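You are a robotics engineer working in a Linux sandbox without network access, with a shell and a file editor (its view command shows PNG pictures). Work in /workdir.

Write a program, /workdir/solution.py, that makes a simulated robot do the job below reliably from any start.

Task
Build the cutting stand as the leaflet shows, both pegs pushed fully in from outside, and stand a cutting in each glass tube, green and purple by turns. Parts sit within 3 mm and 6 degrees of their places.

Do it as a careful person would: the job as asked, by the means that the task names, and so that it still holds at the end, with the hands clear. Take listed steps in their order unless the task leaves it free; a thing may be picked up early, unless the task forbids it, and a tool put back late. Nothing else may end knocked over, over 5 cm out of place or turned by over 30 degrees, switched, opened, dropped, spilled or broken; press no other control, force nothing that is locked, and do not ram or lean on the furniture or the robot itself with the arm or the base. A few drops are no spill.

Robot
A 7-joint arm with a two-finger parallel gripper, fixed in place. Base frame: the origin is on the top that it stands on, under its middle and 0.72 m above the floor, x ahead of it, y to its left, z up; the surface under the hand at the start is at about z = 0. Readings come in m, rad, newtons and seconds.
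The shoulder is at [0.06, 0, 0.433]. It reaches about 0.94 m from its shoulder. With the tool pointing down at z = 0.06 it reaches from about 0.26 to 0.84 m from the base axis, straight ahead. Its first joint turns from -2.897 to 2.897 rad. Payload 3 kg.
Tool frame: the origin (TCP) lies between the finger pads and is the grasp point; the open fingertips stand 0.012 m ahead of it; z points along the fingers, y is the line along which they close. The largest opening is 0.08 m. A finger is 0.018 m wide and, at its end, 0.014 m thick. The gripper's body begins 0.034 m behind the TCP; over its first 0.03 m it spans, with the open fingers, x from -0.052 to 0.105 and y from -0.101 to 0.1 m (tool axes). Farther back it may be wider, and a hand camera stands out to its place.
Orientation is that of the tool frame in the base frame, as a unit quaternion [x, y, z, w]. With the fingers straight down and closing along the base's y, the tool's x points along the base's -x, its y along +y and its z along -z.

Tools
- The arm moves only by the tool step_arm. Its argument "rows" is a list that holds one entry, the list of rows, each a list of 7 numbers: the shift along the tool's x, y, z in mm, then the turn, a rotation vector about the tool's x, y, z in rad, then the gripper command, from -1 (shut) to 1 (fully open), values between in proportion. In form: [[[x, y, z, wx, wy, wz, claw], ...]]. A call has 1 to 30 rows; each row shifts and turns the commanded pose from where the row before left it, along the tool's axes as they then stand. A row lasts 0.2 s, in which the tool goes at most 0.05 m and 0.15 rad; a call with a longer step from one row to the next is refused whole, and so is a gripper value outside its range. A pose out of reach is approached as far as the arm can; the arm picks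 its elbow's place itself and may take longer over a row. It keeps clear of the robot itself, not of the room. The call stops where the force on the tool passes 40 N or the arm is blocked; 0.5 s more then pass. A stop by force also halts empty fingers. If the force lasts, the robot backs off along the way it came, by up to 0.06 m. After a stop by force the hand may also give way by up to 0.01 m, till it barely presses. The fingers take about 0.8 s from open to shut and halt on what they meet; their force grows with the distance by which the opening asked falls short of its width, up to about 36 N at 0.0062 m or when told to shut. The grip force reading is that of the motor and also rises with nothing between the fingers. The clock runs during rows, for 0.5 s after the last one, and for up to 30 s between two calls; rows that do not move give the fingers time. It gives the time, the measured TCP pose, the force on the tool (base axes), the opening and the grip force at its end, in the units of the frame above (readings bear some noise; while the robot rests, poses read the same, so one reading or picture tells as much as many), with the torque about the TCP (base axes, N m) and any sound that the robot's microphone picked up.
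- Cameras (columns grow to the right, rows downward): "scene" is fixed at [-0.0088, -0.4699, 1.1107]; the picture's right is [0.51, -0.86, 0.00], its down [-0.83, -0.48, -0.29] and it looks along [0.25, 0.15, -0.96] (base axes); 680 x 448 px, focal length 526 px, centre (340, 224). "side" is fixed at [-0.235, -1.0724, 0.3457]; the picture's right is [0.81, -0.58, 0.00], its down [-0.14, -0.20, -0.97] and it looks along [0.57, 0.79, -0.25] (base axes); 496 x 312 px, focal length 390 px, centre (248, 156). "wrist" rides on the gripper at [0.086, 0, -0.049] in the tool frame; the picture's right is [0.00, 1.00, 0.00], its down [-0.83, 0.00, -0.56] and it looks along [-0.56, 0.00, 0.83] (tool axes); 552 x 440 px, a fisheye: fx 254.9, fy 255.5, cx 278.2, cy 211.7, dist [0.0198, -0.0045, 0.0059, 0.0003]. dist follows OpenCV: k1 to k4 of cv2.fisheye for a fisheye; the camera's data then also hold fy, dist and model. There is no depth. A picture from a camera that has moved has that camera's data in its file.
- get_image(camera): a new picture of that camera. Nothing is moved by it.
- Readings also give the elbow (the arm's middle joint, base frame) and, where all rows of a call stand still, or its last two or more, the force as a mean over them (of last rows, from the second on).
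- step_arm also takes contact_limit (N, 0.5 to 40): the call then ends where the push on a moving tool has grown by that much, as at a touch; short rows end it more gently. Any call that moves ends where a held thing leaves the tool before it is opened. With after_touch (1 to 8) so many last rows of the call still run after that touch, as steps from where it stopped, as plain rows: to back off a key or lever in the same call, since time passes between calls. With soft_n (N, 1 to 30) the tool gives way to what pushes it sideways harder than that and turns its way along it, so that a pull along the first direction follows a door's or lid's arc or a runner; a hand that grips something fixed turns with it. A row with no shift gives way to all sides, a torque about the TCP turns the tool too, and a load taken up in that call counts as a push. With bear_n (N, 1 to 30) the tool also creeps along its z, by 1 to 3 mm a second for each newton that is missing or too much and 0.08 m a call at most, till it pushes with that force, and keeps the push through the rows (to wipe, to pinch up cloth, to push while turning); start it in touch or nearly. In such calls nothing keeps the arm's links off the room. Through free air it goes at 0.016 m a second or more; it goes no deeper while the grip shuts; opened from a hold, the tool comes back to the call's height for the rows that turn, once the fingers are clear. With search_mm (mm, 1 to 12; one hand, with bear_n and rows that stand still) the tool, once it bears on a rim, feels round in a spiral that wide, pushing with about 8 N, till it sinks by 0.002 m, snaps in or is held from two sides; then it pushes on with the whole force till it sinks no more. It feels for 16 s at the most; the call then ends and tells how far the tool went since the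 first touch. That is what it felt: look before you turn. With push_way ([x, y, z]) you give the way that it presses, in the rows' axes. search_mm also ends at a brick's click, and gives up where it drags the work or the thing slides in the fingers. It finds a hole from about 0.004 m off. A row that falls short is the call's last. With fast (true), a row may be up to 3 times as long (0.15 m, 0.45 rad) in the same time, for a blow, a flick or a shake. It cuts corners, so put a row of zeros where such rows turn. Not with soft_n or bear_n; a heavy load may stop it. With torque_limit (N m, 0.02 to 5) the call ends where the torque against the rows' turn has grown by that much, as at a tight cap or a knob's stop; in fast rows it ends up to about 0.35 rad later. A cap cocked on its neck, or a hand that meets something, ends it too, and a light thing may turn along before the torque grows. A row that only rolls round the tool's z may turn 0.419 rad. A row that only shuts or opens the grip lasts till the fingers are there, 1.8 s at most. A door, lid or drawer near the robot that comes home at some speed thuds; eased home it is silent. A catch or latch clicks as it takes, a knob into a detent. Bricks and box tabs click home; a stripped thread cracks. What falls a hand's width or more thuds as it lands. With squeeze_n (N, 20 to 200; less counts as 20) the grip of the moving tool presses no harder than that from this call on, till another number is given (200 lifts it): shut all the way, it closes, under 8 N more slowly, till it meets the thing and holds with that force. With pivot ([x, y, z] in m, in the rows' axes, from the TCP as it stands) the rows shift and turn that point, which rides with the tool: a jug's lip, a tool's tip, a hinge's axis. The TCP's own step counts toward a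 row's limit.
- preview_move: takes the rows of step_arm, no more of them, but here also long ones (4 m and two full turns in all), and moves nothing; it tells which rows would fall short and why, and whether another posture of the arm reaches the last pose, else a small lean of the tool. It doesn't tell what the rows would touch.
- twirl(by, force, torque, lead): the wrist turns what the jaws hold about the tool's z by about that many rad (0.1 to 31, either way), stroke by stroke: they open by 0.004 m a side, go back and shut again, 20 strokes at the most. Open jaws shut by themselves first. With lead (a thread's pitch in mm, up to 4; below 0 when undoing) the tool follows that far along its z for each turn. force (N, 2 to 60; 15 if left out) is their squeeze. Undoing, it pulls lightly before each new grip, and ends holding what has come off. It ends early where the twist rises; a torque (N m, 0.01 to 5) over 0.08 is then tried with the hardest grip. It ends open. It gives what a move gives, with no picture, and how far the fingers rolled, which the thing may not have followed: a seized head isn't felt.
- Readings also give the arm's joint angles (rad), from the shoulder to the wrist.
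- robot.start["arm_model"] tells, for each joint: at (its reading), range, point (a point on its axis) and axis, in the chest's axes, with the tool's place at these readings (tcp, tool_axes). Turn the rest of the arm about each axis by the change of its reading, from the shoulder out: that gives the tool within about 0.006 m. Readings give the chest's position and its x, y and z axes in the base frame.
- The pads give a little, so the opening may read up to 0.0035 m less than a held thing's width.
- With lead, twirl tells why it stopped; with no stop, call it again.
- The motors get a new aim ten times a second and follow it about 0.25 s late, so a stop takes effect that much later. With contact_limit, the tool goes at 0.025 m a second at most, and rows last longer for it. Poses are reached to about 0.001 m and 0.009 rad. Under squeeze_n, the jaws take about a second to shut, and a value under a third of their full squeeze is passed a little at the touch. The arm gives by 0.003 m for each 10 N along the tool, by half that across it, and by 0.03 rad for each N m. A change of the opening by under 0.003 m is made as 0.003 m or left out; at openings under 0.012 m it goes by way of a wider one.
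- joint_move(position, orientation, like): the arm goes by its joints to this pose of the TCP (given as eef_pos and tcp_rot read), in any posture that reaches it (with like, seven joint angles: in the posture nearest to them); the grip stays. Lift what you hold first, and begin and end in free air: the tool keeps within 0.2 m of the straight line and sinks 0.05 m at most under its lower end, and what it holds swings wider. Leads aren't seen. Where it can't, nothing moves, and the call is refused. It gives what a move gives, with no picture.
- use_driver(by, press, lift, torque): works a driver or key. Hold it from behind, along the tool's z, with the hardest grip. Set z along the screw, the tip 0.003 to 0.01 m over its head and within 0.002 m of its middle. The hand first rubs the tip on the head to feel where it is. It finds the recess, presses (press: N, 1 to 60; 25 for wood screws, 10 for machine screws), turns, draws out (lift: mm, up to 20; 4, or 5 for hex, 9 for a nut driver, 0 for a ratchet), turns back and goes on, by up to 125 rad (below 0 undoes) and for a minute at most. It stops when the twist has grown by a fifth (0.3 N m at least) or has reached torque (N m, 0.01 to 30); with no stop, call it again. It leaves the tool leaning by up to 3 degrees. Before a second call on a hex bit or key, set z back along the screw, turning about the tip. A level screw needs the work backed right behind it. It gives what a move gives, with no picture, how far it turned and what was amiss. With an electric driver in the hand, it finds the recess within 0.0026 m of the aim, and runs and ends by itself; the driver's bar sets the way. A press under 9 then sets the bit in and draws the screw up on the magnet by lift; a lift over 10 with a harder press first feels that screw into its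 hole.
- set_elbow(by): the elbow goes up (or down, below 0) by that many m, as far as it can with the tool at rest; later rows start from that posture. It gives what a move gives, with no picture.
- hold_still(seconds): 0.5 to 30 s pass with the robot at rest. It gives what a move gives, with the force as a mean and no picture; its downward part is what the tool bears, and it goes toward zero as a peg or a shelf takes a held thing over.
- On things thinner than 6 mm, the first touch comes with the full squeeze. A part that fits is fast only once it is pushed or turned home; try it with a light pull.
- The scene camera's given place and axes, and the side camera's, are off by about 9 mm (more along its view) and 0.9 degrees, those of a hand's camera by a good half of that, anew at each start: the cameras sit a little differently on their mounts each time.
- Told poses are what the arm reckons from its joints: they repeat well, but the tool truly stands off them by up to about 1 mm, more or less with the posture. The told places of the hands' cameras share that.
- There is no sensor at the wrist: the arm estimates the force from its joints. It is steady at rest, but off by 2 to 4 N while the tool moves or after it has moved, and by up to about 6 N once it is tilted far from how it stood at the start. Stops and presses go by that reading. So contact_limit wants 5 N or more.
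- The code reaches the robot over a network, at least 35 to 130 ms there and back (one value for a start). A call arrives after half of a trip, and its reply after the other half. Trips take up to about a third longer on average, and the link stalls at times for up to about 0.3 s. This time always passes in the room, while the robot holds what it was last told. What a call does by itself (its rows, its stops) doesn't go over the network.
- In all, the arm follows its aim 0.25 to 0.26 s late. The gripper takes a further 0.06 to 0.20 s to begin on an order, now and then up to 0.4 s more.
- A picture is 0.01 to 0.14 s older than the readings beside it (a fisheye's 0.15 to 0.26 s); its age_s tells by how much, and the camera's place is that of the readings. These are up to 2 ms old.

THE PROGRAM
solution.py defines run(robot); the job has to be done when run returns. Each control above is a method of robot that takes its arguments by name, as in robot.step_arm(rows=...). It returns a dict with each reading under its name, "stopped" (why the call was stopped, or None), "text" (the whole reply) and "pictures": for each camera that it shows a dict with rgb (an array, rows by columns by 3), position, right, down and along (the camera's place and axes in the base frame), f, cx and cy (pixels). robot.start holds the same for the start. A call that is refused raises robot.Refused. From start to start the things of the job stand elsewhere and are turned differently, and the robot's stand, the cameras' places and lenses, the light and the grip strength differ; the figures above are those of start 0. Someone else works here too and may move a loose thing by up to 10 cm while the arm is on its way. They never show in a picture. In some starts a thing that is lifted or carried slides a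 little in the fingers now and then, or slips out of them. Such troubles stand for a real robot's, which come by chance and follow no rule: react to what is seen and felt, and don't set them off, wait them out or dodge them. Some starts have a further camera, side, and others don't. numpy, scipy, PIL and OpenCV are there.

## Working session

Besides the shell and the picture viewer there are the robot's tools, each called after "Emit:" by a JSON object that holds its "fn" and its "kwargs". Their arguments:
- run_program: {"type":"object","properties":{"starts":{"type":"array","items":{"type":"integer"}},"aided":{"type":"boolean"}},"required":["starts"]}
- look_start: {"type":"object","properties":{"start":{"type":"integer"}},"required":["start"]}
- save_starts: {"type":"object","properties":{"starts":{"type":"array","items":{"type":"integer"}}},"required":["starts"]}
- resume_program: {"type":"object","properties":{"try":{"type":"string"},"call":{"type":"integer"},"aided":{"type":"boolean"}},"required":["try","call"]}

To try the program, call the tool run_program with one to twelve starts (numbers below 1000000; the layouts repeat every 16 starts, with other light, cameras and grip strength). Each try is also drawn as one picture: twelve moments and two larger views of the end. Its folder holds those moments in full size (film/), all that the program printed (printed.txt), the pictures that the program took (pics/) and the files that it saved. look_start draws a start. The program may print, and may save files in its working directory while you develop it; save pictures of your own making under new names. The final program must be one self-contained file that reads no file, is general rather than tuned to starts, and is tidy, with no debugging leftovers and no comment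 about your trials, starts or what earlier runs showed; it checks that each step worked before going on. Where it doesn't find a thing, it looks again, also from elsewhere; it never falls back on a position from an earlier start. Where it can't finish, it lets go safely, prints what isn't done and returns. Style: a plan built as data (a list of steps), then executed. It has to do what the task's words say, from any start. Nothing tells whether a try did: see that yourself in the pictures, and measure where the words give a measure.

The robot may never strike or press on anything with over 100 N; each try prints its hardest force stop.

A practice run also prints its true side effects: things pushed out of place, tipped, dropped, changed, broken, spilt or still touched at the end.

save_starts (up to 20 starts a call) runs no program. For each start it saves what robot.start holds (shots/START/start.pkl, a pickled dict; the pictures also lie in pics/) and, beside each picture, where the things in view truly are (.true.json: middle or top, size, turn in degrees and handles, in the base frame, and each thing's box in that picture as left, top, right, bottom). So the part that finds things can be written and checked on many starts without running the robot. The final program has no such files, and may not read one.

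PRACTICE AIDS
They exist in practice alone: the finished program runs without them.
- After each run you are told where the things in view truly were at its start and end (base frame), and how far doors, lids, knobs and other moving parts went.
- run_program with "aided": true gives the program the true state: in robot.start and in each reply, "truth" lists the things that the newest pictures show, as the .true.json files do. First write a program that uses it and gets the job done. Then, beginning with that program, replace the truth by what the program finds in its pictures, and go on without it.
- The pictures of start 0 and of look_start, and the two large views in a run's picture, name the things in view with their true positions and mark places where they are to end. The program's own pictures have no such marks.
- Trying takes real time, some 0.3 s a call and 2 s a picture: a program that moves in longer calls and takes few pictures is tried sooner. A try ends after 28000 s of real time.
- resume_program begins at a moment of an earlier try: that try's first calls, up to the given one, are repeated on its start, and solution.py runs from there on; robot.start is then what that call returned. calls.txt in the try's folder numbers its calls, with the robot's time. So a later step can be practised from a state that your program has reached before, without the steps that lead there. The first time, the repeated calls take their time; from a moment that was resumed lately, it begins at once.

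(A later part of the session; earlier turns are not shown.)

```bash
cd /workdir && cat src/80_job.py src/90_run.py devtail.py
```

```text
# ---------------------------------------------------------------- building the stand

# A mouth that a part's tips have to get into, in mm: how far before the part's place it lies, how far before it the
# part is lined up, how far past it the part is then sent, how far past it a tip must get to count as in, and the play
# in the two directions across the way. Where the play is least, the tries are set off along a spiral with this stride.
Gate = collections.namedtuple("Gate", "mouth hover plunge passed play stride tries")
PECKS = [0.6 * np.sqrt(k) * heading(2.4 * k)[:2] for k in [0, *range(20)]]
PEG_TILT = spot(24, 0, 0) @ pose(turn=3 * DEG * EY) @ spot(-24, 0, 0)       # head up, as the end leans under the push
PRESSES = [(1.4, 6), (1.8, 8), (2.2, 10)]   # mm: a peg that stands out farther than this is pushed this far past its place
GLASS = Shape().solid([-93, -13, 0], [93, 13, TUBE_LENGTH - 3])     # the row of tubes, behind which a stem fades


def posed(goal, tips, shifts, lead):
    """The goal, turned and shifted so that its tips are off by these shifts; the leading tip exactly so."""
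    points = carry(goal, tips)
    span = points[-1] - points[0]
    turn = np.cross(span, shifts[-1] - shifts[0]) / max(span @ span, 1e-9)
    return pose(points[lead] + shifts[lead], turn) @ pose(-points[lead]) @ goal


def seat_of(step, kind, base):
    """The poses in which a part fills a step's place, and the way there, in the base frame."""
    if kind == "peg":
        turns = pose(turn=np.outer(np.arange(4) * np.pi / 2, EX))
    else:
        turns = turned(np.arange(0, 360, 15 if kind == "tube" else 180) * DEG)

    def rigid(grip):
        return base @ step.place @ turns, np.zeros(len(turns))

    def dropped(grip):
        """A cutting is let go with the fingers over the tube's rim, and best with its wide leaves across the stand."""
        low = grip.T[2, 3] / MM - fingertip(np.arccos(-grip.T[2, 2]) / DEG)
        ups, yaws = (a.ravel() for a in np.meshgrid(max(TUBE_LENGTH + 2 - low, 0) + np.array([0, 25]),
                                                    np.arange(24) * 15 * DEG - np.arctan2(-grip.T[0, 1], grip.T[1, 1])))
        return base @ step.place @ pose(np.outer(ups * MM, EZ), np.outer(yaws, EZ)), ups / 40 + 1.5 * np.sin(yaws) ** 2

    return Seat(dropped if kind == "cutting" else rigid, list(np.array(step.way) * MM @ base[:3, :3].T))


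@functools.lru_cache(None)
def pushes():
    """Poses of the shut hand, in a peg's axes, in which a fingertip lies against its head."""
    found = []
    for yaw, tilt, roll in itertools.product(range(0, 360, 90), range(-15, 61, 15), steps(45, 15)):
        T = pose(turn=-tilt * DEG * EY) @ frame((0, 0, 0), -EZ, heading(yaw * DEG))
        corners = carry(T, FINGERTIPS)
        T = moved(T, np.array([-16 + 10 * min(tilt * DEG, 0), 0, -3.5 * (tilt <= 0)]) * MM - corners[np.argmax(corners[:, 0])] * [1, 0, 1])
        found.append(Grip(pose(turn=roll * DEG * EX) @ T, 0.0, 0.0, 0.0))
    return found


class Builder(Handler):
    """The actions that the plan is made of."""

    def __init__(self, bench):
        super().__init__(bench)
        self.fumbles = 0        # how often the part in the hand has failed to go in
        self.pressed = set()    # the pegs that have been pressed home

    def survey(self, step):
        self.bench.survey()

    def make_room(self, step):
        """Slides the base or the tray a little if it stands too near to something for the hand to work there."""
        self.tidy_up()
        body = getattr(self.bench, step.part)
        for _ in range(2):
            slide = Planner(self.bench, body).elbow_room(self.origin(body), step.place)
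            if slide:
                self.drag(body, slide)
                self.tidy_up()

    def occupant(self, step):
        """The part that has been put at a step's place, if any."""
        return next((part for part, home in self.homes.items()
                     if part.name == step.part and np.linalg.norm((home - step.place)[:3, 3]) < 0.015), None)

    def misses(self, goal):
        """How far the held part's tips are from where they'd be at a goal, in the base's axes."""
        tips = np.array(TIPS[self.part.kind]) * MM
        return carry(inv(self.stand) @ self.part.at(), tips) - carry(goal, tips)

    def tool_for(self, goal):
        """The tool's pose that has the held part at a goal in the base's axes."""
        return self.base.T @ goal @ inv(self.part.T)

    def line_up_at(self, goal, lead, axis, tolerances):
        """Brings the held part to a goal in free air, till the picture shows its leading tip there."""
        tip, axes = np.array(TIPS[self.part.kind][lead]) * MM, self.base.T[:3, :3]
        for _ in range(3):
            self.arm.land(self.tool_for(goal), carry(self.part.T, tip), axes @ axis, tolerances @ axes.T)
            self.measure()
            note("  before", self.misses(goal).ravel() / MM)  # dev
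            if np.linalg.norm(tolerances @ self.misses(goal)[lead]) < 1.6:
                break

    def feed(self, goal, axis, gate, aside):
        """Gets the held part's tips through a gate, one after the other. aside keeps where each of them went in."""
        tips = np.array(TIPS[self.part.kind]) * MM
        across = np.array([v for v in np.eye(3) if abs(v @ axis) < 0.5])
        tolerances = across / (0.55 * MM * np.array(gate.play))[:, None]
        strides = np.equal(gate.play, min(gate.play)) * gate.stride * MM
        stroke, centres = (gate.hover + gate.plunge) * MM, aside.copy()
        pecks, waiting = [iter(PECKS[:gate.tries]) for _ in tips], np.ones(len(tips), bool)
        while waiting.any():
            lead = np.argmin(np.linalg.norm(carry(self.part.T, tips), axis=1) + ~waiting)
            peck = next(pecks[lead], None)
            if peck is None:
                raise Trouble(f"the {self.part.name} doesn't go in")
            aside[lead] = centres[lead] + strides * peck @ across
            heights = (gate.mouth + gate.hover) * MM + stroke * np.where(waiting, np.arange(len(tips)) != lead, -1)
            before = posed(goal, tips, aside + np.outer(heights, axis), lead)
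            note("  gate", gate.mouth, "tip", lead, aside[lead] / MM)  # dev
            self.line_up_at(before, lead, axis, tolerances)
            self.glide([moved(self.arm.aim, -stroke * self.base.T[:3, :3] @ axis)], 7)
            self.measure()
            note("  inside", self.misses(moved(goal, gate.mouth * MM * axis)).ravel() / MM)  # dev
            waiting = self.misses(goal) @ axis > (gate.mouth - gate.passed) * MM

    def send_home(self, goal, axis, gates):
        """Feeds the held part through the gates, and on to its goal as far as it goes without force."""
        tips = np.array(TIPS[self.part.kind]) * MM
        aside = np.zeros_like(tips)
        if self.part.kind == "tube":
            self.line_up_at(moved(goal, (CUP_DEPTH + TOP_SEAT + RAIL_THICK + 5) * MM * EZ), 0, axis, np.array([EX, EY]) / (0.6 * MM))
            self.sink((self.base.T @ goal)[2, 3])
            return
        for gate in gates:
            self.feed(goal, axis, gate, aside)
        if self.part.kind == "cutting":
            sunk = self.glide([moved(self.arm.aim, -(self.misses(goal)[0] @ axis) * EZ)], 7)
            if not sunk and self.misses(goal)[0] @ axis > 0.02:
                raise Trouble("the cutting doesn't go down its tube")
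        for _ in range(3 * (self.part.kind not in ("peg", "cutting"))):
            if (self.misses(goal) @ axis).max() < 1.5 * MM:
                break
            self.arm.aim = blend(self.arm.aim, self.arm.T, 0.4)
            self.glide([self.tool_for(posed(goal, tips, aside, 0))], 7)
            self.measure()
            note("  home", self.misses(goal).ravel() / MM)  # dev

    def install(self, step):
        """Puts a part in its place, unless one sits there already."""
        self.tidy_up()
        if self.occupant(step):
            self.inspect(self.occupant(step), step)
            return
        if self.part and self.fumbles > (self.part.kind in ("end", "rail")):
            self.park()
        self.fumbles *= self.part is not None
        kind = next(part.kind for part in self.bench.parts if part.name == step.part)
        if self.base not in self.bench.bodies and not self.bench.search(self.base):
            raise Trouble("the stand is nowhere to be seen")
        put = self.bring(step.part, seat_of(step, kind, self.base.T))
        part, goal, way = self.part, inv(self.base.T) @ put.goal, np.array(step.way) * MM
        self.bench.go(put.q)
        self.find_stand()
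        self.fumbles += 1
        if kind == "peg" and gap(inv(part.T), self.grip.T)[1] > 6 * DEG:
            raise Trouble("the peg has turned in the fingers")
        self.way_out = [self.tool_for(moved(goal, shift)) for shift in way[::-1]]
        self.glide(self.way_out[::-1], 10)
        axis = unit(way[-1])
        raised = (goal - step.place)[:3, 3] @ axis / MM
        tilt = step.place @ PEG_TILT @ inv(step.place) if kind == "peg" else np.eye(4)
        self.send_home(tilt @ goal, axis, [gate._replace(mouth=gate.mouth - raised) for gate in step.gates])
        self.release(put.retreat, self.base)
        self.homes[part] = moved(goal, -raised * MM * axis)
        self.pressed.discard(part)
        self.leave()
        self.inspect(part, step)

    def sight(self, part, axis):
        """Measures a part on the stand, which may stand out along an axis."""
        home, bench, views = self.homes[part], self.bench, []
        for _ in range(4):
            if views or part.kind in ("peg", "cutting"):
                bench.go(bench.vantage(bench.outline(part), 0.2, views, steep=0.3, stem=self.base.T[:3, 0]))
            self.find_stand()
            views.append(self.view)
            if part.kind == "cutting":
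                part.T, changes = home, twirls(range(0, 50, 5))
                part.T = home @ changes[likeness(part, changes, views).argmax()]
                match = fit_cutting(part, views, bench.bodies + [Body("glass", GLASS, self.base.T)], spread([4, 4, 6], [4, 4, 30]))
            else:
                part.T, outs = home, inv(home) @ pose(np.outer(np.arange(25) * MM, axis)) @ home
                match, _ = track(part, home, PLAY[part.kind], outs, views[-1:], bench.bodies, doubt=0.1 * (part.kind != "peg"))
            note("  sight", part.name, match, show(inv(home) @ part.T))  # dev
            if match.share > 0.55 and match.count >= 10 and len(views) > (part.kind == "cutting"):
                return
        raise self.lose(part, "doesn't show on the stand")

    def inspect(self, part, step):
        """Makes sure that a part sits in its place; a peg is pressed home."""
        axis, tips = unit(step.way[-1]), np.array(TIPS[part.kind]) * MM

        def measured():
            self.sight(part, axis)
            return carry(part.T, tips) - carry(self.homes[part], tips)

        off = measured()
        if part.kind == "peg":
            for allowed, beyond in PRESSES:
                if (off[0] @ axis > allowed * MM or part not in self.pressed) and self.press(part, step, beyond * MM):
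                    off = measured()
            if off[0] @ axis > 2.4 * MM:
                raise Trouble("the peg doesn't go fully in")
        elif part.kind == "cutting":
            mouth = carry(part.T, (TUBE_LENGTH - 3) * MM * EZ) - step.place[:3, 3]
            if np.linalg.norm(mouth[:2]) > (TUBE_RADIUS + 2) * MM or off[0] @ axis > 0.04:
                raise self.lose(part, "isn't in its tube")
        elif np.linalg.norm(off, axis=1).max() > 2.2 * MM:
            del self.homes[part]
            raise Trouble(f"the {part.name} doesn't sit right")

    def press(self, peg, step, beyond):
        """Pushes a peg in with a fingertip, if there is room. A head that hangs before the rail's end is lifted on the way."""
        axis = unit(step.way[-1])
        out = (peg.T - step.place)[:3, 3] @ axis
        start = [(out + 0.01) * axis + height * EZ for height in (0.035, 0)]
        seat = Seat(lambda grip: ([self.base.T @ step.place], [0.0]), list(start @ self.base.T[:3, :3].T))
        push, put = Planner(self.bench, peg).best_put(pushes(), seat)
        if put is None:
            return False
        self.come(put.q, 0.0)
        self.find_stand()
        up = (out > 0.011) * 0.003 * EZ
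        shifts = start + [(out - 0.003) * axis, (out - 0.004) * axis + up, up - beyond * axis]
        tools = [self.base.T @ moved(step.place, shift) @ push.T for shift in shifts]
        self.way_out = tools[1::-1]
        self.glide(tools, 10)
        self.pressed.add(peg)
        self.leave()
        return True


# ---------------------------------------------------------------- the plan

# A step: what it's called, its action, the part, the part's place in the base's axes, the way there as shifts in mm,
# and the gates on that way.
Step = collections.namedtuple("Step", "text action part place way gates", defaults=[None] * 4)


def snug(mouth, play):
    """The gate of a wooden joint."""
    return Gate(mouth, 3.5, 5, 2.5, play, min(play), 20)


LOCK_RAIL = [Step("peg fully in its end", Builder.install, "peg", spot(side * 123.9, 0, PEG_HEIGHT, 90 + 90 * side),
                  [(side * 34, 0, 35), (side * 34, 0, 0)],
                  [Gate(24, 4, 12, 3.5, (0.9, 0.9), 1.5, 7), Gate(14, 3, 16, 4, (0.9, 0.9), 0.9, 5)])
             for side in (-1, 1)]
STAND_CUTTINGS = [Step(f"{colour} cutting in tube {tube + 1}", Builder.install, f"{colour} cutting",
                       spot(-HOLES[tube], 0, 4 - CUP_DEPTH), [(0, 0, 135)], [Gate(TUBE_LENGTH - 4, 12, 20, 10, (4, 4), 5, 6)])
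                  for tube, colour in enumerate(("green", "purple", "green", "purple", "green"))]

# The stages in their order; within a stage, a step that fails is tried again after the others.
PLAN = [
    [Step("survey of the table", Builder.survey)],
    [Step("room round the base", Builder.make_room, "base", [(-170, 0), (0, 0), (170, 0)])],
    [Step("end in the base", Builder.install, "end", spot(x, 0, 0), [(0, 0, 50)], [snug(TENON, (0.6, 0.6))])
     for x in (END_AT, -END_AT)],
    [Step("room round the tray", Builder.make_room, "tray", [(-112, -92), (-67, -92), (-40, 0), (40, 0), (-40, 87), (40, 87)])],
    [Step("lower rail on the ends", Builder.install, "lower rail", spot(0, 0, LOW_SEAT + 5), [(0, 0, 105)],
          [snug(END_TOP - LOW_SEAT, (0.55, 3)), snug(TOP_SEAT - LOW_SEAT, (2, 0.45))])],
    [Step("top rail on the ends", Builder.install, "top rail", spot(0, 0, TOP_SEAT + 5), [(0, 0, 63)],
          [snug(END_TOP - TOP_SEAT, (0.55, 1.5))])],
    LOCK_RAIL,
    [Step(f"tube {tube + 1} in the stand", Builder.install, "tube", spot(-x, 0, -CUP_DEPTH), [(0, 0, 135)], [])
     for tube, x in enumerate(HOLES)],
    STAND_CUTTINGS,
    LOCK_RAIL + STAND_CUTTINGS,
]
TRIES = 5


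def work_through(stage, builder):
    """Carries out the steps of a stage; gives those that failed for good."""
    queue, failed = collections.deque((step, 1) for step in stage), []
    while queue:
        step, tries = queue.popleft()
        checkpoint(builder, step)  # dev
        try:
            step.action(builder, step)
        except builder.arm.mishaps as trouble:
            isinstance(trouble, Trouble) or print(_tb.format_exc())  # dev
            print(f"{step.text}: {trouble}")
            if tries < TRIES:
                queue.append((step, tries + 1))
            else:
                failed.append(step)
    return failed


def run(robot):
    builder = Builder(Bench(Arm(robot)))
    for index, stage in enumerate(PLAN):
        failed = work_through(stage, builder)
        if failed:
            builder.let_go()
            undone = failed + [step for later in PLAN[index + 1:-1] for step in later]
            print("Not done: " + "; ".join(step.text for step in undone))
            break
    else:
        print("The stand is built, with a cutting in each tube.")


# dev recorder
import pickle as _pickle, time as _time, traceback as _tb
np.set_printoptions(precision=2, suppress=True, linewidth=200)
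_S = {'n': 0, 'bench': None, 't': 0}
import builtins as _bi, warnings as _w; _w.simplefilter("ignore", UserWarning)
def _log(*a):
    with open('log.txt', 'a') as f: _bi.print(*a, file=f)
_OUT = []
def print(*a):
    _log('!!', *a); _OUT.append(' '.join(map(str, a)))
def show(T): return np.concatenate([T[:3, 3] * 1000, Rotation.from_matrix(T[:3, :3]).as_euler('xyz', degrees=True)]).round(2)
def _state(bench):
    every = list(dict.fromkeys(bench.bodies + bench.parts)); w = _S.get('worker')
    return dict(known=[b in bench.bodies for b in every], homes=[(every.index(b), T) for b, T in w.homes.items()], opening=bench.arm.opening,
                grip=None if w.grip is None else tuple(w.grip), anchor=w.anchor, way_out=w.way_out, step=_S.get('step'), aim=bench.arm.aim,
                bodies=[(b.name, b.kind, b.colour, b.at().copy(), b.T.copy(), b.parent.name if b.parent else None) for b in every],
                mounts={k: m.T.copy() for k, m in bench.arm.mounts.items()}, tool=bench.arm.T.copy())
def note(*a):
    _log(f'[{_S["n"]}]', *a)
    if _S['bench'] is not None:
        with open('notes.pkl', 'ab') as f: _pickle.dump((_S['n'], str(a[0]), _state(_S['bench'])), f)
_CAP = 14
def checkpoint(worker, step):
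    if len(_OUT) > _CAP: raise RuntimeError('cap')
    _S['bench'] = worker.bench; _S['worker'] = worker; _S['step'] = [(i, j) for i, st in enumerate(PLAN) for j, x in enumerate(st) if x is step][0]
    note('=== step', step[0], 't', _S['t'], 'cpu', round(_time.process_time()))
class _Rec:
    def __init__(s, r):
        s.r, s.start, s.Refused, s.f = r, r.start, r.Refused, open('rec.pkl', 'wb')
        _pickle.dump(('start', {}, dict(r.start)), s.f)
    def __getattr__(s, name):
        def call(**kw):
            _S['n'] += 1
            try:
                out = getattr(s.r, name)(**kw)
            except s.Refused as e:
                _pickle.dump((name, kw, str(e)), s.f); s.f.flush(); _log(f'  [{_S["n"]}] REFUSED {name}: {e}'); raise
            _pickle.dump((name, kw, dict(out)), s.f); s.f.flush()
            _S['t'] = out.get('time_s', _S['t'])
            if name != 'get_image' and out.get('stopped'): _log(f'  [{_S["n"]}] STOP {out["stopped"].replace("stopped in ", "").replace(": the force on the tool changed by as much as was asked; the commanded pose now lies on the row" + chr(39) + "s line, as far along as the tool got", " touch")} F={out.get("force")}')
            if name != 'get_image' and 'sound' in out.get('text', ''): _log(f'  [{_S["n"]}]', [l for l in out['text'].split('\n') if 'sound' in l])
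            return out
        return call
_run = run
def run(robot):
    t = _time.time()
    try:
        _run(_Rec(robot))
    except Exception:
        print(_tb.format_exc())
    _bi.print(len(_OUT), 'messages; last:', ' | '.join(x[-400:] if 'Traceback' in x else x[:90] for x in _OUT[-2:]), 'real', round(_time.time() - t))
```

```bash
cd /workdir && cat src/20_vision.py src/25_plants.py
```

```text
# ---------------------------------------------------------------- pictures

CAMERA = pose([0.086, 0, -0.0489]) @ pose(turn=-34.22 * DEG * EY) @ pose(turn=90 * DEG * EZ)


class Mount:
    """How a camera truly sits, as against what is told of it."""

    def __init__(self):
        self.T = np.eye(4)


class View:
    """One picture, with its camera's pose and lens, and the pose and opening of the hand when it was taken."""

    def __init__(self, picture, mount, tool, opening):
        self.rgb = np.asarray(picture["rgb"])[..., :3].astype(np.float32)
        self.told = frame(picture["position"], picture["along"], np.asarray(picture["right"], float))
        self.mount, self.tool = mount, tool
        self.focal = np.array([picture["f"], picture.get("fy", picture["f"])], float)
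        self.centre = np.array([picture["cx"], picture["cy"]], float)
        self.dist = picture["dist"] if picture.get("model") == "fisheye" else None
        self.size = np.array(self.rgb.shape[1::-1])
        on_hand = gap(self.told, tool @ CAMERA)[0] < 0.02
        self.hand = Body("hand", hand_shape(opening, camera=not on_hand))
        if on_hand:
            self.tool = tool.copy()
            self.tool[:3, :3] = self.told[:3, :3] @ CAMERA[:3, :3].T
            self.told = self.tool @ CAMERA

    def imagined(self, tool):
        """The hand camera's view from another pose of the tool, without a picture."""
        view = copy.copy(self)
        view.tool, view.told = tool, tool @ CAMERA
        return view

    @property
    def T(self):
        return self.told @ self.mount.T

    @property
    def eye(self):
        return self.T[:3, 3]

    def _bend(self, angle):
        return np.polyval(list(self.dist[::-1]) + [1], np.minimum(angle, 1.3) ** 2)

    def project(self, points):
        T = self.T
        c = (points - T[:3, 3]) @ T[:3, :3]
        if self.dist is None:
            return self.centre + self.focal * c[..., :2] / np.maximum(c[..., 2:], 1e-6)
        off = np.maximum(np.hypot(c[..., :1], c[..., 1:2]), 1e-9)
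        angle = np.arctan2(off, c[..., 2:])
        return self.centre + self.focal * c[..., :2] * (angle * self._bend(angle) / off)

    def rays(self, pixels):
        """Directions in the base frame."""
        p = (np.asarray(pixels, float) - self.centre) / self.focal
        if self.dist is None:
            return unit(np.concatenate([p, np.ones_like(p[..., :1])], -1)) @ self.T[:3, :3].T
        off = np.maximum(np.linalg.norm(p, axis=-1, keepdims=True), 1e-9)
        angle = off
        for _ in range(6):
            angle = off / self._bend(angle)
        return np.concatenate([p * np.sin(angle) / off, np.cos(angle)], -1) @ self.T[:3, :3].T

    def on_level(self, pixels, height):
        rays = self.rays(pixels)
        return self.eye + rays * ((height - self.eye[2]) / np.minimum(rays[..., 2:], -1e-3))

    def inside(self, pixels, border=4):
        ok = ((pixels > border) & (pixels < self.size - 1 - border)).all(-1)
        if self.dist is not None:
            ok &= np.linalg.norm(pixels - self.centre, axis=-1) < self.size[0] / 2 - 6 - border
        return ok

    def shows(self, points, bodies):
        """Which points are in the picture and not behind the hand or one of these bodies."""
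        seen = self.inside(self.project(points))
        for body in [self.hand] + [b for b in bodies if b.shape.opaque]:
            if seen.any():
                back = inv(body.at(self.tool))
                seen[seen] = ~body.shape.hides(carry(back, self.eye), carry(back, points[seen]))
        return seen

    def edges(self, body, bodies):
        """The pieces of a body's edges that should show among these bodies, in the base frame."""
        T = body.at(self.tool)
        points, outward = body.shape.edges(carry(inv(T), self.eye))
        probes = carry(T, points[:, ::2] + 0.4 * MM * outward[:, None])
        points = carry(T, points)[self.shows(probes.reshape(-1, 3), bodies).reshape(-1, 3).all(1)]
        pixels = self.project(points[:, ::2])
        overgrown = sample(foliage(self), pixels).max(1, initial=0) > 0.6
        return points[(np.linalg.norm(pixels[:, 2] - pixels[:, 0], axis=-1) > 1.2) & ~overgrown]


def sample(image, pixels):
    flat = pixels.reshape(-1, 2).astype(np.float32)
    padded = np.resize(flat, (len(flat) // 1024 + 1, 1024, 2))
    values = cv2.remap(image, padded, None, cv2.INTER_LINEAR, borderMode=cv2.BORDER_REPLICATE)
    return values.reshape((-1,) + image.shape[2:])[:len(flat)].reshape(pixels.shape[:-1] + image.shape[2:])


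def edge_map(rgb, blur):
    """Edges as doubled-angle vectors of a length up to one, whichever side is the brighter."""
    smooth = cv2.GaussianBlur(rgb, (0, 0), 0.7)
    gx, gy = (cv2.Sobel(smooth, cv2.CV_32F, dx, 1 - dx, scale=1 / 8) for dx in (1, 0))
    xx, yy, xy = (gx * gx).sum(-1), (gy * gy).sum(-1), (gx * gy).sum(-1)
    faint = 1.5 + 0.035 * cv2.GaussianBlur(smooth.mean(-1), (0, 0), 3)
    power = np.maximum(xx + yy, 0.8 * cv2.dilate(xx + yy, np.ones((3, 3), np.uint8)))
    return cv2.GaussianBlur(np.dstack([xx - yy, 2 * xy]) / (power + faint ** 2)[..., None], (0, 0), blur)


def doubled(tangent):
    """The doubled-angle vector of the normal to this direction."""
    t = unit(tangent)
    return np.stack([t[..., 1] ** 2 - t[..., 0] ** 2, -2 * t[..., 0] * t[..., 1]], -1)


def thinned(items, most):
    return items[np.linspace(0, len(items) - 1, min(most, len(items))).astype(int)]


def sweep(body, changes, views, bodies):
    """How well a body and its riders match the edges in the views after each of these small changes of its pose."""
    total, count = np.zeros(len(changes)), 0
    for view in views:
        pieces = thinned(np.concatenate([view.edges(b, bodies) for b in bodies if body in b.chain()]), 120)
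        if not len(pieces):
            continue
        ends, T = view.project(pieces[:, [0, -1]]), body.at(view.tool)
        moves = T @ changes @ inv(T)
        pixels = view.project(pieces[:, 2] @ moves[:, :3, :3].transpose(0, 2, 1) + moves[:, None, :3, 3])
        match = (sample(edge_map(view.rgb, 1.5), pixels) * doubled(ends[:, 1] - ends[:, 0])).sum(-1)
        total += (match * view.inside(pixels)).sum(1)
        count += len(pieces)
    return total / max(count, 1)


def scan(members, rests, centre, reach, yaws, views, cell, count=4):
    """The likeliest poses of a group of bodies, the first of which carries the rest, anywhere near a centre.

    rests are the ways in which it may lie, each tried at these yaws and at every cell within reach.
    """
    root, kept = members[0], members[0].T
    middle = np.array([centre[0], centre[1], 0.0])
    size, pad = int(reach / cell), int(0.27 / cell) if len(members) > 1 else int(1.3 * root.shape.radius() / cell) + 2
    across = np.arange(-size - pad, size + pad + 1) * cell
    ground = middle + np.stack(np.broadcast_arrays(across[None, :], across[:, None], 0.0), -1)

    @functools.lru_cache(None)
    def field(view, level):
        pixels = view.project(ground + level * 2 * cell * EZ)
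        return cv2.split(edge_map(sample(view.rgb, pixels), 0.7) * view.inside(pixels, 6)[..., None])

    @functools.lru_cache(None)
    def outline(view, rest, sector):
        root.put(pose(middle, sector * 30 * DEG * EZ) @ rests[rest])
        pieces = np.concatenate([view.edges(member, members) for member in members])
        return carry(inv(root.at()), thinned(pieces, 130)[:, ::2])

    found = []
    for rest, yaw in itertools.product(range(len(rests)), yaws):
        T, total, used = pose(middle, yaw * EZ) @ rests[rest], np.zeros((2 * size + 1,) * 2, np.float32), 0
        for view in views:
            pieces = carry(T, outline(view, rest, round(yaw / (30 * DEG))))
            levels = np.round(pieces[:, 1, 2] / (2 * cell))
            sight = pieces - view.eye
            flat = view.eye + sight * ((levels[:, None] * 2 * cell - view.eye[2]) / sight[..., 2])[..., None]
            corners = np.round((flat[:, 1, :2] - middle[:2]) / cell).astype(int).clip(-pad, pad) + pad
            for level, (x, y), normal in zip(levels, corners, doubled(flat[:, 2, :2] - flat[:, 0, :2])):
                for plane, share in zip(field(view, int(level)), normal):
                    cv2.scaleAdd(plane[y:y + 2 * size + 1, x:x + 2 * size + 1], share, total, total)
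            used += len(pieces)
        for _ in range(count):
            _, best, _, (x, y) = cv2.minMaxLoc(total)
            found.append((best / (used + 10), moved(T, [(x - size) * cell, (y - size) * cell, 0])))
            cv2.circle(total, (x, y), int(0.015 / cell), -1.0, -1)
    root.T, best = kept, []
    for score, T in sorted(found, key=lambda entry: -entry[0]):
        if len(best) < count and all(gap(T, other)[0] > 0.012 or gap(T, other)[1] > 0.5 for _, other in best):
            best.append((score, T))
    return best


def find_edges(view, points, reach):
    """Looks across each piece of edge; gives its normal, and the offsets and strengths of the best steps."""
    pixels = view.project(points)
    normal = unit(np.gradient(pixels, axis=1))[..., ::-1] * [-1, 1]
    offsets = np.arange(-reach - 1.5, reach + 1.6, 0.5)
    profile = sample(view.rgb, pixels[:, :, None] + offsets[:, None] * normal[:, :, None]).mean(1)
    profile = (profile[:, :-2] + 2 * profile[:, 1:-1] + profile[:, 2:]) / 4
    slope = np.linalg.norm(profile[:, 2:] - profile[:, :-2], axis=-1)
    slope /= 1.5 + 0.035 * profile.mean((1, 2))[:, None]
    left, middle, right = slope[:, :-2], slope[:, 1:-1], slope[:, 2:]
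    peak = np.where((middle > left) & (middle >= right), middle, 0)
    where = offsets[3:-3] + 0.25 * (left - right) / np.minimum(left - 2 * middle + right, -1e-6)
    best = np.argsort(-peak, 1)[:, :3]
    peak, where = np.take_along_axis(peak, best, 1), np.take_along_axis(where, best, 1)
    strength = peak ** 2 / (1 + peak ** 2) * np.sqrt(peak / np.maximum(peak[:, :1], 1e-6))
    return normal[:, 2], np.where(peak > 0, where, 0), strength


def crowded(view, points):
    """Pieces that lie so close beside another that the two blur into one."""
    pixels = view.project(points[:, ::2])
    along, length = unit(pixels[:, 2] - pixels[:, 0]), np.linalg.norm(pixels[:, 2] - pixels[:, 0], axis=-1)
    apart = pixels[None, :, 1] - pixels[:, None, 1]
    across = np.abs(apart[..., 0] * along[:, None, 1] - apart[..., 1] * along[:, None, 0])
    beside = np.abs((apart * along[:, None]).sum(-1)) < 0.7 * length[:, None]
    return (beside & (np.abs(along @ along.T) > 0.9) & (across > 0.6) & (across < 2.8)).any(1)


def spread(shift, turn):
    """Six numbers from shifts in mm and turns in degrees, each one number or three."""
    return np.concatenate([np.broadcast_to(shift, 3) * MM, np.broadcast_to(turn, 3) * DEG])


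Match = collections.namedtuple("Match", "share count")


def fit(views, free, bodies, reach=(6, 3, 2)):
    """Moves bodies, with those that ride on them, till their edges lie on the edges in the views.

    free lists (body or mount, expected T, spread), the spread as six numbers in its own axes. Gives for each body
    that was moved the share of its pieces of edge that were found, and how many of them should show.
    """
    things = [thing for thing, _, _ in free]
    shown = [body for body in bodies if any(link in things for link in body.chain())]
    stiffness = np.concatenate([wide ** -2.0 for _, _, wide in free])
    found = {body: Match(0.0, 0) for body in shown}
    for width in reach:
        rows = []
        for view, (owner, body) in itertools.product(views, enumerate(shown)):
            points = view.edges(body, bodies)
            if not len(points):
                continue
            normal, where, strength = find_edges(view, points, width)
            middle = points[:, 2]
            pull = ((view.project(middle[:, None] + 1e-5 * np.eye(3)) - view.project(middle)[:, None])
                    * normal[:, None]).sum(-1) / 1e-5
            J = np.zeros((len(points), len(things), 6))
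            for index, thing in enumerate(things):
                if thing is view.mount or thing in body.chain():
                    T, sign = (view.T, -1) if thing is view.mount else (thing.at(view.tool), 1)
                    own = sign * pull @ T[:3, :3]
                    J[:, index] = np.hstack([own, np.cross(carry(inv(T), middle), own)])
            trust = np.where(crowded(view, points), 0.15, 1.0)
            rows.append((J.reshape(len(points), -1), where, strength, trust, np.full(len(points), owner)))
        if not rows:
            break
        J, offsets, strengths, trust, owners = (np.concatenate(column) for column in zip(*rows))
        astray = np.concatenate([twist(inv(expected) @ thing.T) for thing, expected, _ in free])
        change = np.zeros(len(stiffness))
        for scale in np.geomspace(max(width / 2, 0.6), max(width / 6, 0.5), 6):
            vote = strengths / (1 + ((offsets - (J @ change)[:, None]) / scale) ** 2) ** 2
            weight = trust * vote.max(1) / max(scale, 0.7) ** 2
            aim = np.take_along_axis(offsets, vote.argmax(1)[:, None], 1)[:, 0]
            change = np.linalg.solve((J.T * weight) @ J + np.diag(stiffness), J.T @ (weight * aim) - stiffness * astray)
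        for thing, (shift, turn) in zip(things, change.reshape(-1, 2, 3)):
            thing.T = thing.T @ pose(shift, turn)
        hit = (strengths * (np.abs(offsets - (J @ change)[:, None]) < 1.0)).max(1)
        for owner, body in enumerate(shown):
            mine = trust * (owners == owner)
            found[body] = Match(float(mine @ hit / max(mine.sum(), 1)), int(mine.sum()))
    return found


def pooled(found):
    count = sum(match.count for match in found.values())
    return Match(sum(match.share * match.count for match in found.values()) / max(count, 1), count)


def mixes(shifts, turns):
    """Every mix of shifts (mm) along the three axes and turns (degrees) about them, the small ones first."""
    x = np.array(list(itertools.product(*map(np.atleast_1d, shifts + turns))), float)
    x = x[np.argsort(((x / np.maximum(np.abs(x).max(0), 1e-9)) ** 2).sum(1), kind="stable")]
    return pose(x[:, :3] * MM, x[:, 3:] * DEG)


def track(body, expected, wide, jumps, views, bodies, riders=(), doubt=0.1):
    """Measures a body that is either near its expected pose or has made one of these jumps from there.

    riders are further entries for fit; a jump has to match better by doubt. Gives the match, and whether it has jumped.
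    """
    things = [body] + [thing for thing, _, _ in riders]
    before = [thing.T for thing in things]
    jump = jumps[np.argmax(sweep(body, jumps, views, bodies) * np.linspace(1, 0.85, len(jumps)))]
    trials = []
    for change, least, handicap in ((np.eye(4), 0, 0), (jump, spread(0.6, 0.35), doubt)):
        for thing, T in zip(things, [before[0] @ change] + before[1:]):
            thing.T = T
        match = pooled(fit(views, [(body, expected @ change, np.maximum(wide, least)), *riders], bodies, (4, 3, 2, 2)))
        trials.append((match.share * match.count / (match.count + 3) - handicap, match, [thing.T for thing in things]))
    jumped = trials[1][0] > trials[0][0]
    _, match, poses = trials[int(jumped)]
    for thing, T in zip(things, poses):
        thing.T = T
    return match, jumped


# ---------------------------------------------------------------- cuttings in pictures

LEAVES = np.array([(0, 8, 134), (0, 14, 137), (0, 20, 139), (0, 26, 139), (0, 30, 139), (5, 14, 137), (-5, 14, 137),
                   (3, 22, 139), (-3, 22, 139), (6, -2, 146), (11, -3.5, 149), (0, 6, 153), (0, 0, 142), (0, 0, 150)]) * MM
LEAVES = np.concatenate([LEAVES, LEAVES * [-1, -1, 1]])
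SPINE = np.outer(np.arange(1.5, 128, 4), EZ) * MM
BARE = np.array([(0, 0, -7), (0, 0, -4), (0, 0, -1.5), (0, 0, 166)]) * MM     # just past its two ends
HALO = Shape().solid([-6, -6, -4], [6, 6, 130]).solid([-15, -37, 125], [15, 37, 147]).solid([-19, -16, 140], [19, 16, 163])
PRINTED_PLANTS = Shape().solid([25, -1, 22], [178, 1, 70])
MIDDLE = pose(STEM_LENGTH / 2 * MM * EZ)
OTHER = {"green": "purple", "purple": "green"}


def broad(image, size):
    """The image without its bright features narrower than this."""
    return cv2.morphologyEx(image, cv2.MORPH_OPEN, cv2.getStructuringElement(cv2.MORPH_ELLIPSE, (size | 1, size | 1)))


@functools.lru_cache(32)
def tint(view, colour):
    """How green or how purple each pixel is, from 0 to 1."""
    red, green, blue = cv2.split(cv2.GaussianBlur(view.rgb, (0, 0), 0.6) + 8)
    sign, most = (1, 0.12) if colour == "green" else (-1, 0.05)
    lead = sign * (3 * green - 1.5 * (red + blue)) / (red + green + blue)
    return np.clip((lead - broad(cv2.medianBlur(lead, 5), 15).clip(-0.06, most) - 0.07) / 0.2, 0, 1)


@functools.lru_cache(16)
def foliage(view):
    """How much each pixel is covered by a plant, from 0 to 1."""
    return cv2.dilate(np.maximum(tint(view, "green"), tint(view, "purple")), np.ones((3, 3), np.uint8))


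def tinted(view, colour, points, bodies):
    """Which points show in this colour, and which show at all: plants of the other colour hide them too."""
    pixels = view.project(points)
    hit = sample(cv2.dilate(tint(view, colour), np.ones((3, 3), np.uint8)), pixels) > 0.4
    shown = view.shows(points, bodies) & (hit | (sample(tint(view, OTHER[colour]), pixels) < 0.3))
    return hit & shown, shown


def likeness(cutting, changes, views):
    """How much the views show of a cutting after each of these changes of its pose, summed over its points."""
    total = np.zeros(len(changes))
    for view in views:
        poses, image = cutting.at(view.tool) @ changes, tint(view, cutting.colour)
        spine, leaves, bare = (points @ poses[:, :3, :3].transpose(0, 2, 1) + poses[:, None, :3, 3]
                               for points in (SPINE, LEAVES, BARE))
        side = STEM_RADIUS * MM * unit(np.cross(poses[:, None, :3, 2], spine - view.eye))
        marks = [(leaves, 0.8), (bare, -0.7)] + [(spine + k * side, weight) for k, weight in
                                                 ((-2.1, -0.25), (-0.45, 0.5), (0.45, 0.5), (2.1, -0.25))]
        for points, weight in marks:
            pixels = view.project(points)
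            total += weight * (sample(image, pixels) * view.inside(pixels, 0)).sum(1)
    return total


def twirls(shifts):
    """Changes of a cutting's pose: each roll about its stem, with each of these shifts along it, in mm."""
    return mixes([0, 0, list(shifts)], [0, 0, steps(80, 20)])


def cutting_match(cutting, views, bodies):
    points = np.concatenate([SPINE, LEAVES[::2]])
    hits, shown = np.sum([tinted(v, cutting.colour, carry(cutting.at(v.tool), points), bodies) for v in views], (0, 2))
    return Match(hits / max(shown, 1), int(shown))


def fit_cutting(cutting, views, bodies, wide, about=MIDDLE):
    """Moves a cutting to where the views show it; wide tells how far off it may be, in the axes of about."""
    draw = np.random.default_rng(0)
    mean, scatter = np.zeros(6), np.diag(wide)
    for _ in range(14):
        tries = mean + draw.normal(size=(140, 6)) @ scatter.T
        changes = about @ pose(tries[:, :3], tries[:, 3:]) @ inv(about)
        best = tries[np.argsort(0.15 * ((tries / wide) ** 2).sum(1) - likeness(cutting, changes, views))[:20]]
        scatter = np.linalg.cholesky(0.7 * (best - mean).T @ (best - mean) / len(best) + 0.3 * scatter @ scatter.T)
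        mean = best.mean(0)
    cutting.T = cutting.T @ about @ pose(mean[:3], mean[3:]) @ inv(about)
    return cutting_match(cutting, views, bodies)


def stem_shows(cutting, views, bodies, least):
    """Whether a cutting's stem shows in its colour in each view where it should, and in so many at least."""
    hits, shown = np.array([np.sum(tinted(v, cutting.colour, carry(cutting.at(v.tool), SPINE), bodies), 1) for v in views]).T
    return (shown >= 8).sum() >= least and (hits >= 0.65 * shown)[shown >= 8].all()


def stem_points(colour, views, bodies, centre, reach):
    """Points within reach of a centre where the views agree on a thin thing of this colour, and which views do."""
    points, stems = [], []
    page = inv(next(body for body in bodies if body.name == "leaflet").T)
    for view in views:
        distance, image = np.linalg.norm(centre - view.eye), tint(view, colour)
        thin = image - broad(image, int(3 + 3 * STEM_RADIUS * MM * view.focal[0] / max(distance - 0.08, 0.06)))
        pixels = np.argwhere(thin > 0.2)[:, ::-1]
        printed = PRINTED_PLANTS.hides(carry(page, view.eye), carry(page, view.eye + 2 * view.rays(pixels)))
        thin[tuple(pixels[printed].T[::-1])] = 0
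        stems.append(cv2.dilate(thin, np.ones((2, 2), np.uint8)))
        pixels = np.argwhere(thin > 0.45)[:, ::-1]
        pixels = thinned(pixels[view.inside(pixels)], 2500)
        along = np.arange(max(distance - reach, 0.05), distance + reach, 0.003)
        cloud = (view.eye + view.rays(pixels)[:, None] * along[:, None]).reshape(-1, 3)
        points.append(cloud[(np.abs(cloud[:, 2] - 0.09) < 0.092) & (np.linalg.norm(cloud - centre, axis=1) < reach)])
    points = np.unique(np.round(np.concatenate(points) / 0.002), axis=0) * 0.002
    hits = np.array([sample(thin, view.project(points)) > 0.35 for view, thin in zip(views, stems)])
    points, hits = points[hits.sum(0) >= 2], hits[:, hits.sum(0) >= 2]
    coloured, shown = np.stack([tinted(view, colour, points, bodies) for view in views], 1)
    likely = ((hits & shown).sum(0) >= 2) & (coloured.sum(0) >= 0.74 * shown.sum(0))
    return points[likely], (hits & shown)[:, likely].T


def stem_through(points, votes):
    """A pose whose z axis runs along the best straight row among the points, with its origin in the row's middle."""
    a, b = points[np.random.default_rng(len(points)).choice(len(points), (2, 6000), p=votes ** 3 / sum(votes ** 3))]
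    apart = np.abs(np.linalg.norm(b - a, axis=1) - 0.085) < 0.055
    points, votes = thinned(points, 3000), thinned(votes, 3000)
    most, best = 24, None
    for start, end in zip(a[apart][:700], b[apart]):
        offsets = points - (start + end) / 2
        along = offsets @ unit(end - start)
        near = ((offsets ** 2).sum(1) - along ** 2 < 0.0025 ** 2) & (np.abs(along) < 0.1)
        filled = np.zeros(41)
        np.maximum.at(filled, np.round(along[near] / 0.005).astype(int) + 20, votes[near])
        if filled.sum() > most:
            most, best = filled.sum(), points[near]
    if best is None:
        return None
    axes = np.linalg.svd(best - best.mean(0), full_matrices=False)[2]
    return frame(best.mean(0) + axes[0] * np.percentile((best - best.mean(0)) @ axes[0], [0, 100]).mean(), axes[0], axes[1])


def find_cuttings(colour, views, bodies, centre, reach, likely=()):
    """The cuttings of a colour that the views show near a centre; likely are poses to try first."""
    (points, hits), found, likely = stem_points(colour, views, bodies, centre, reach), [], list(likely)
    slides = np.concatenate([pose(turn=flip * np.pi * EX) @ inv(MIDDLE) @ twirls(range(-52, 53, 4)) for flip in (0, 1)])
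    for _ in range(len(likely) + 8):
        if likely:
            line, ways = likely.pop(0), [twirls([0])]
        else:
            line = stem_through(points, hits.sum(1)) if len(points) > 10 else None
            ways = [slides, twirls(range(-16, 17, 2))]
            if line is None:
                break
        cutting = Body(f"{colour} cutting", cutting_shape(), line, kind="cutting", colour=colour)
        for changes in ways:
            cutting.T = cutting.T @ changes[likeness(cutting, changes, views).argmax()]
            match = fit_cutting(cutting, views, bodies, spread([1.2, 1.2, 2], [1.5, 1.5, 10]))
        own = np.linalg.norm(carry(inv(cutting.T), points)[:, :2], axis=1) < 0.003
        distinct = own.sum() > 20 or len(ways) == 1 and stem_shows(cutting, views, bodies, 3)
        if match.share > 0.78 and match.count > 20 * len(views) and distinct:
            found.append(cutting)
            back = inv(cutting.T)
            for index, view in enumerate(views):
                hits[:, index] &= ~HALO.hides(carry(back, view.eye), carry(back, 3 * points - 2 * view.eye))
        left = (hits.sum(1) >= 2) & (np.linalg.norm(carry(inv(line), points)[:, :2], axis=1) > 0.004)
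        points, hits = points[left], hits[left]
    return found
```

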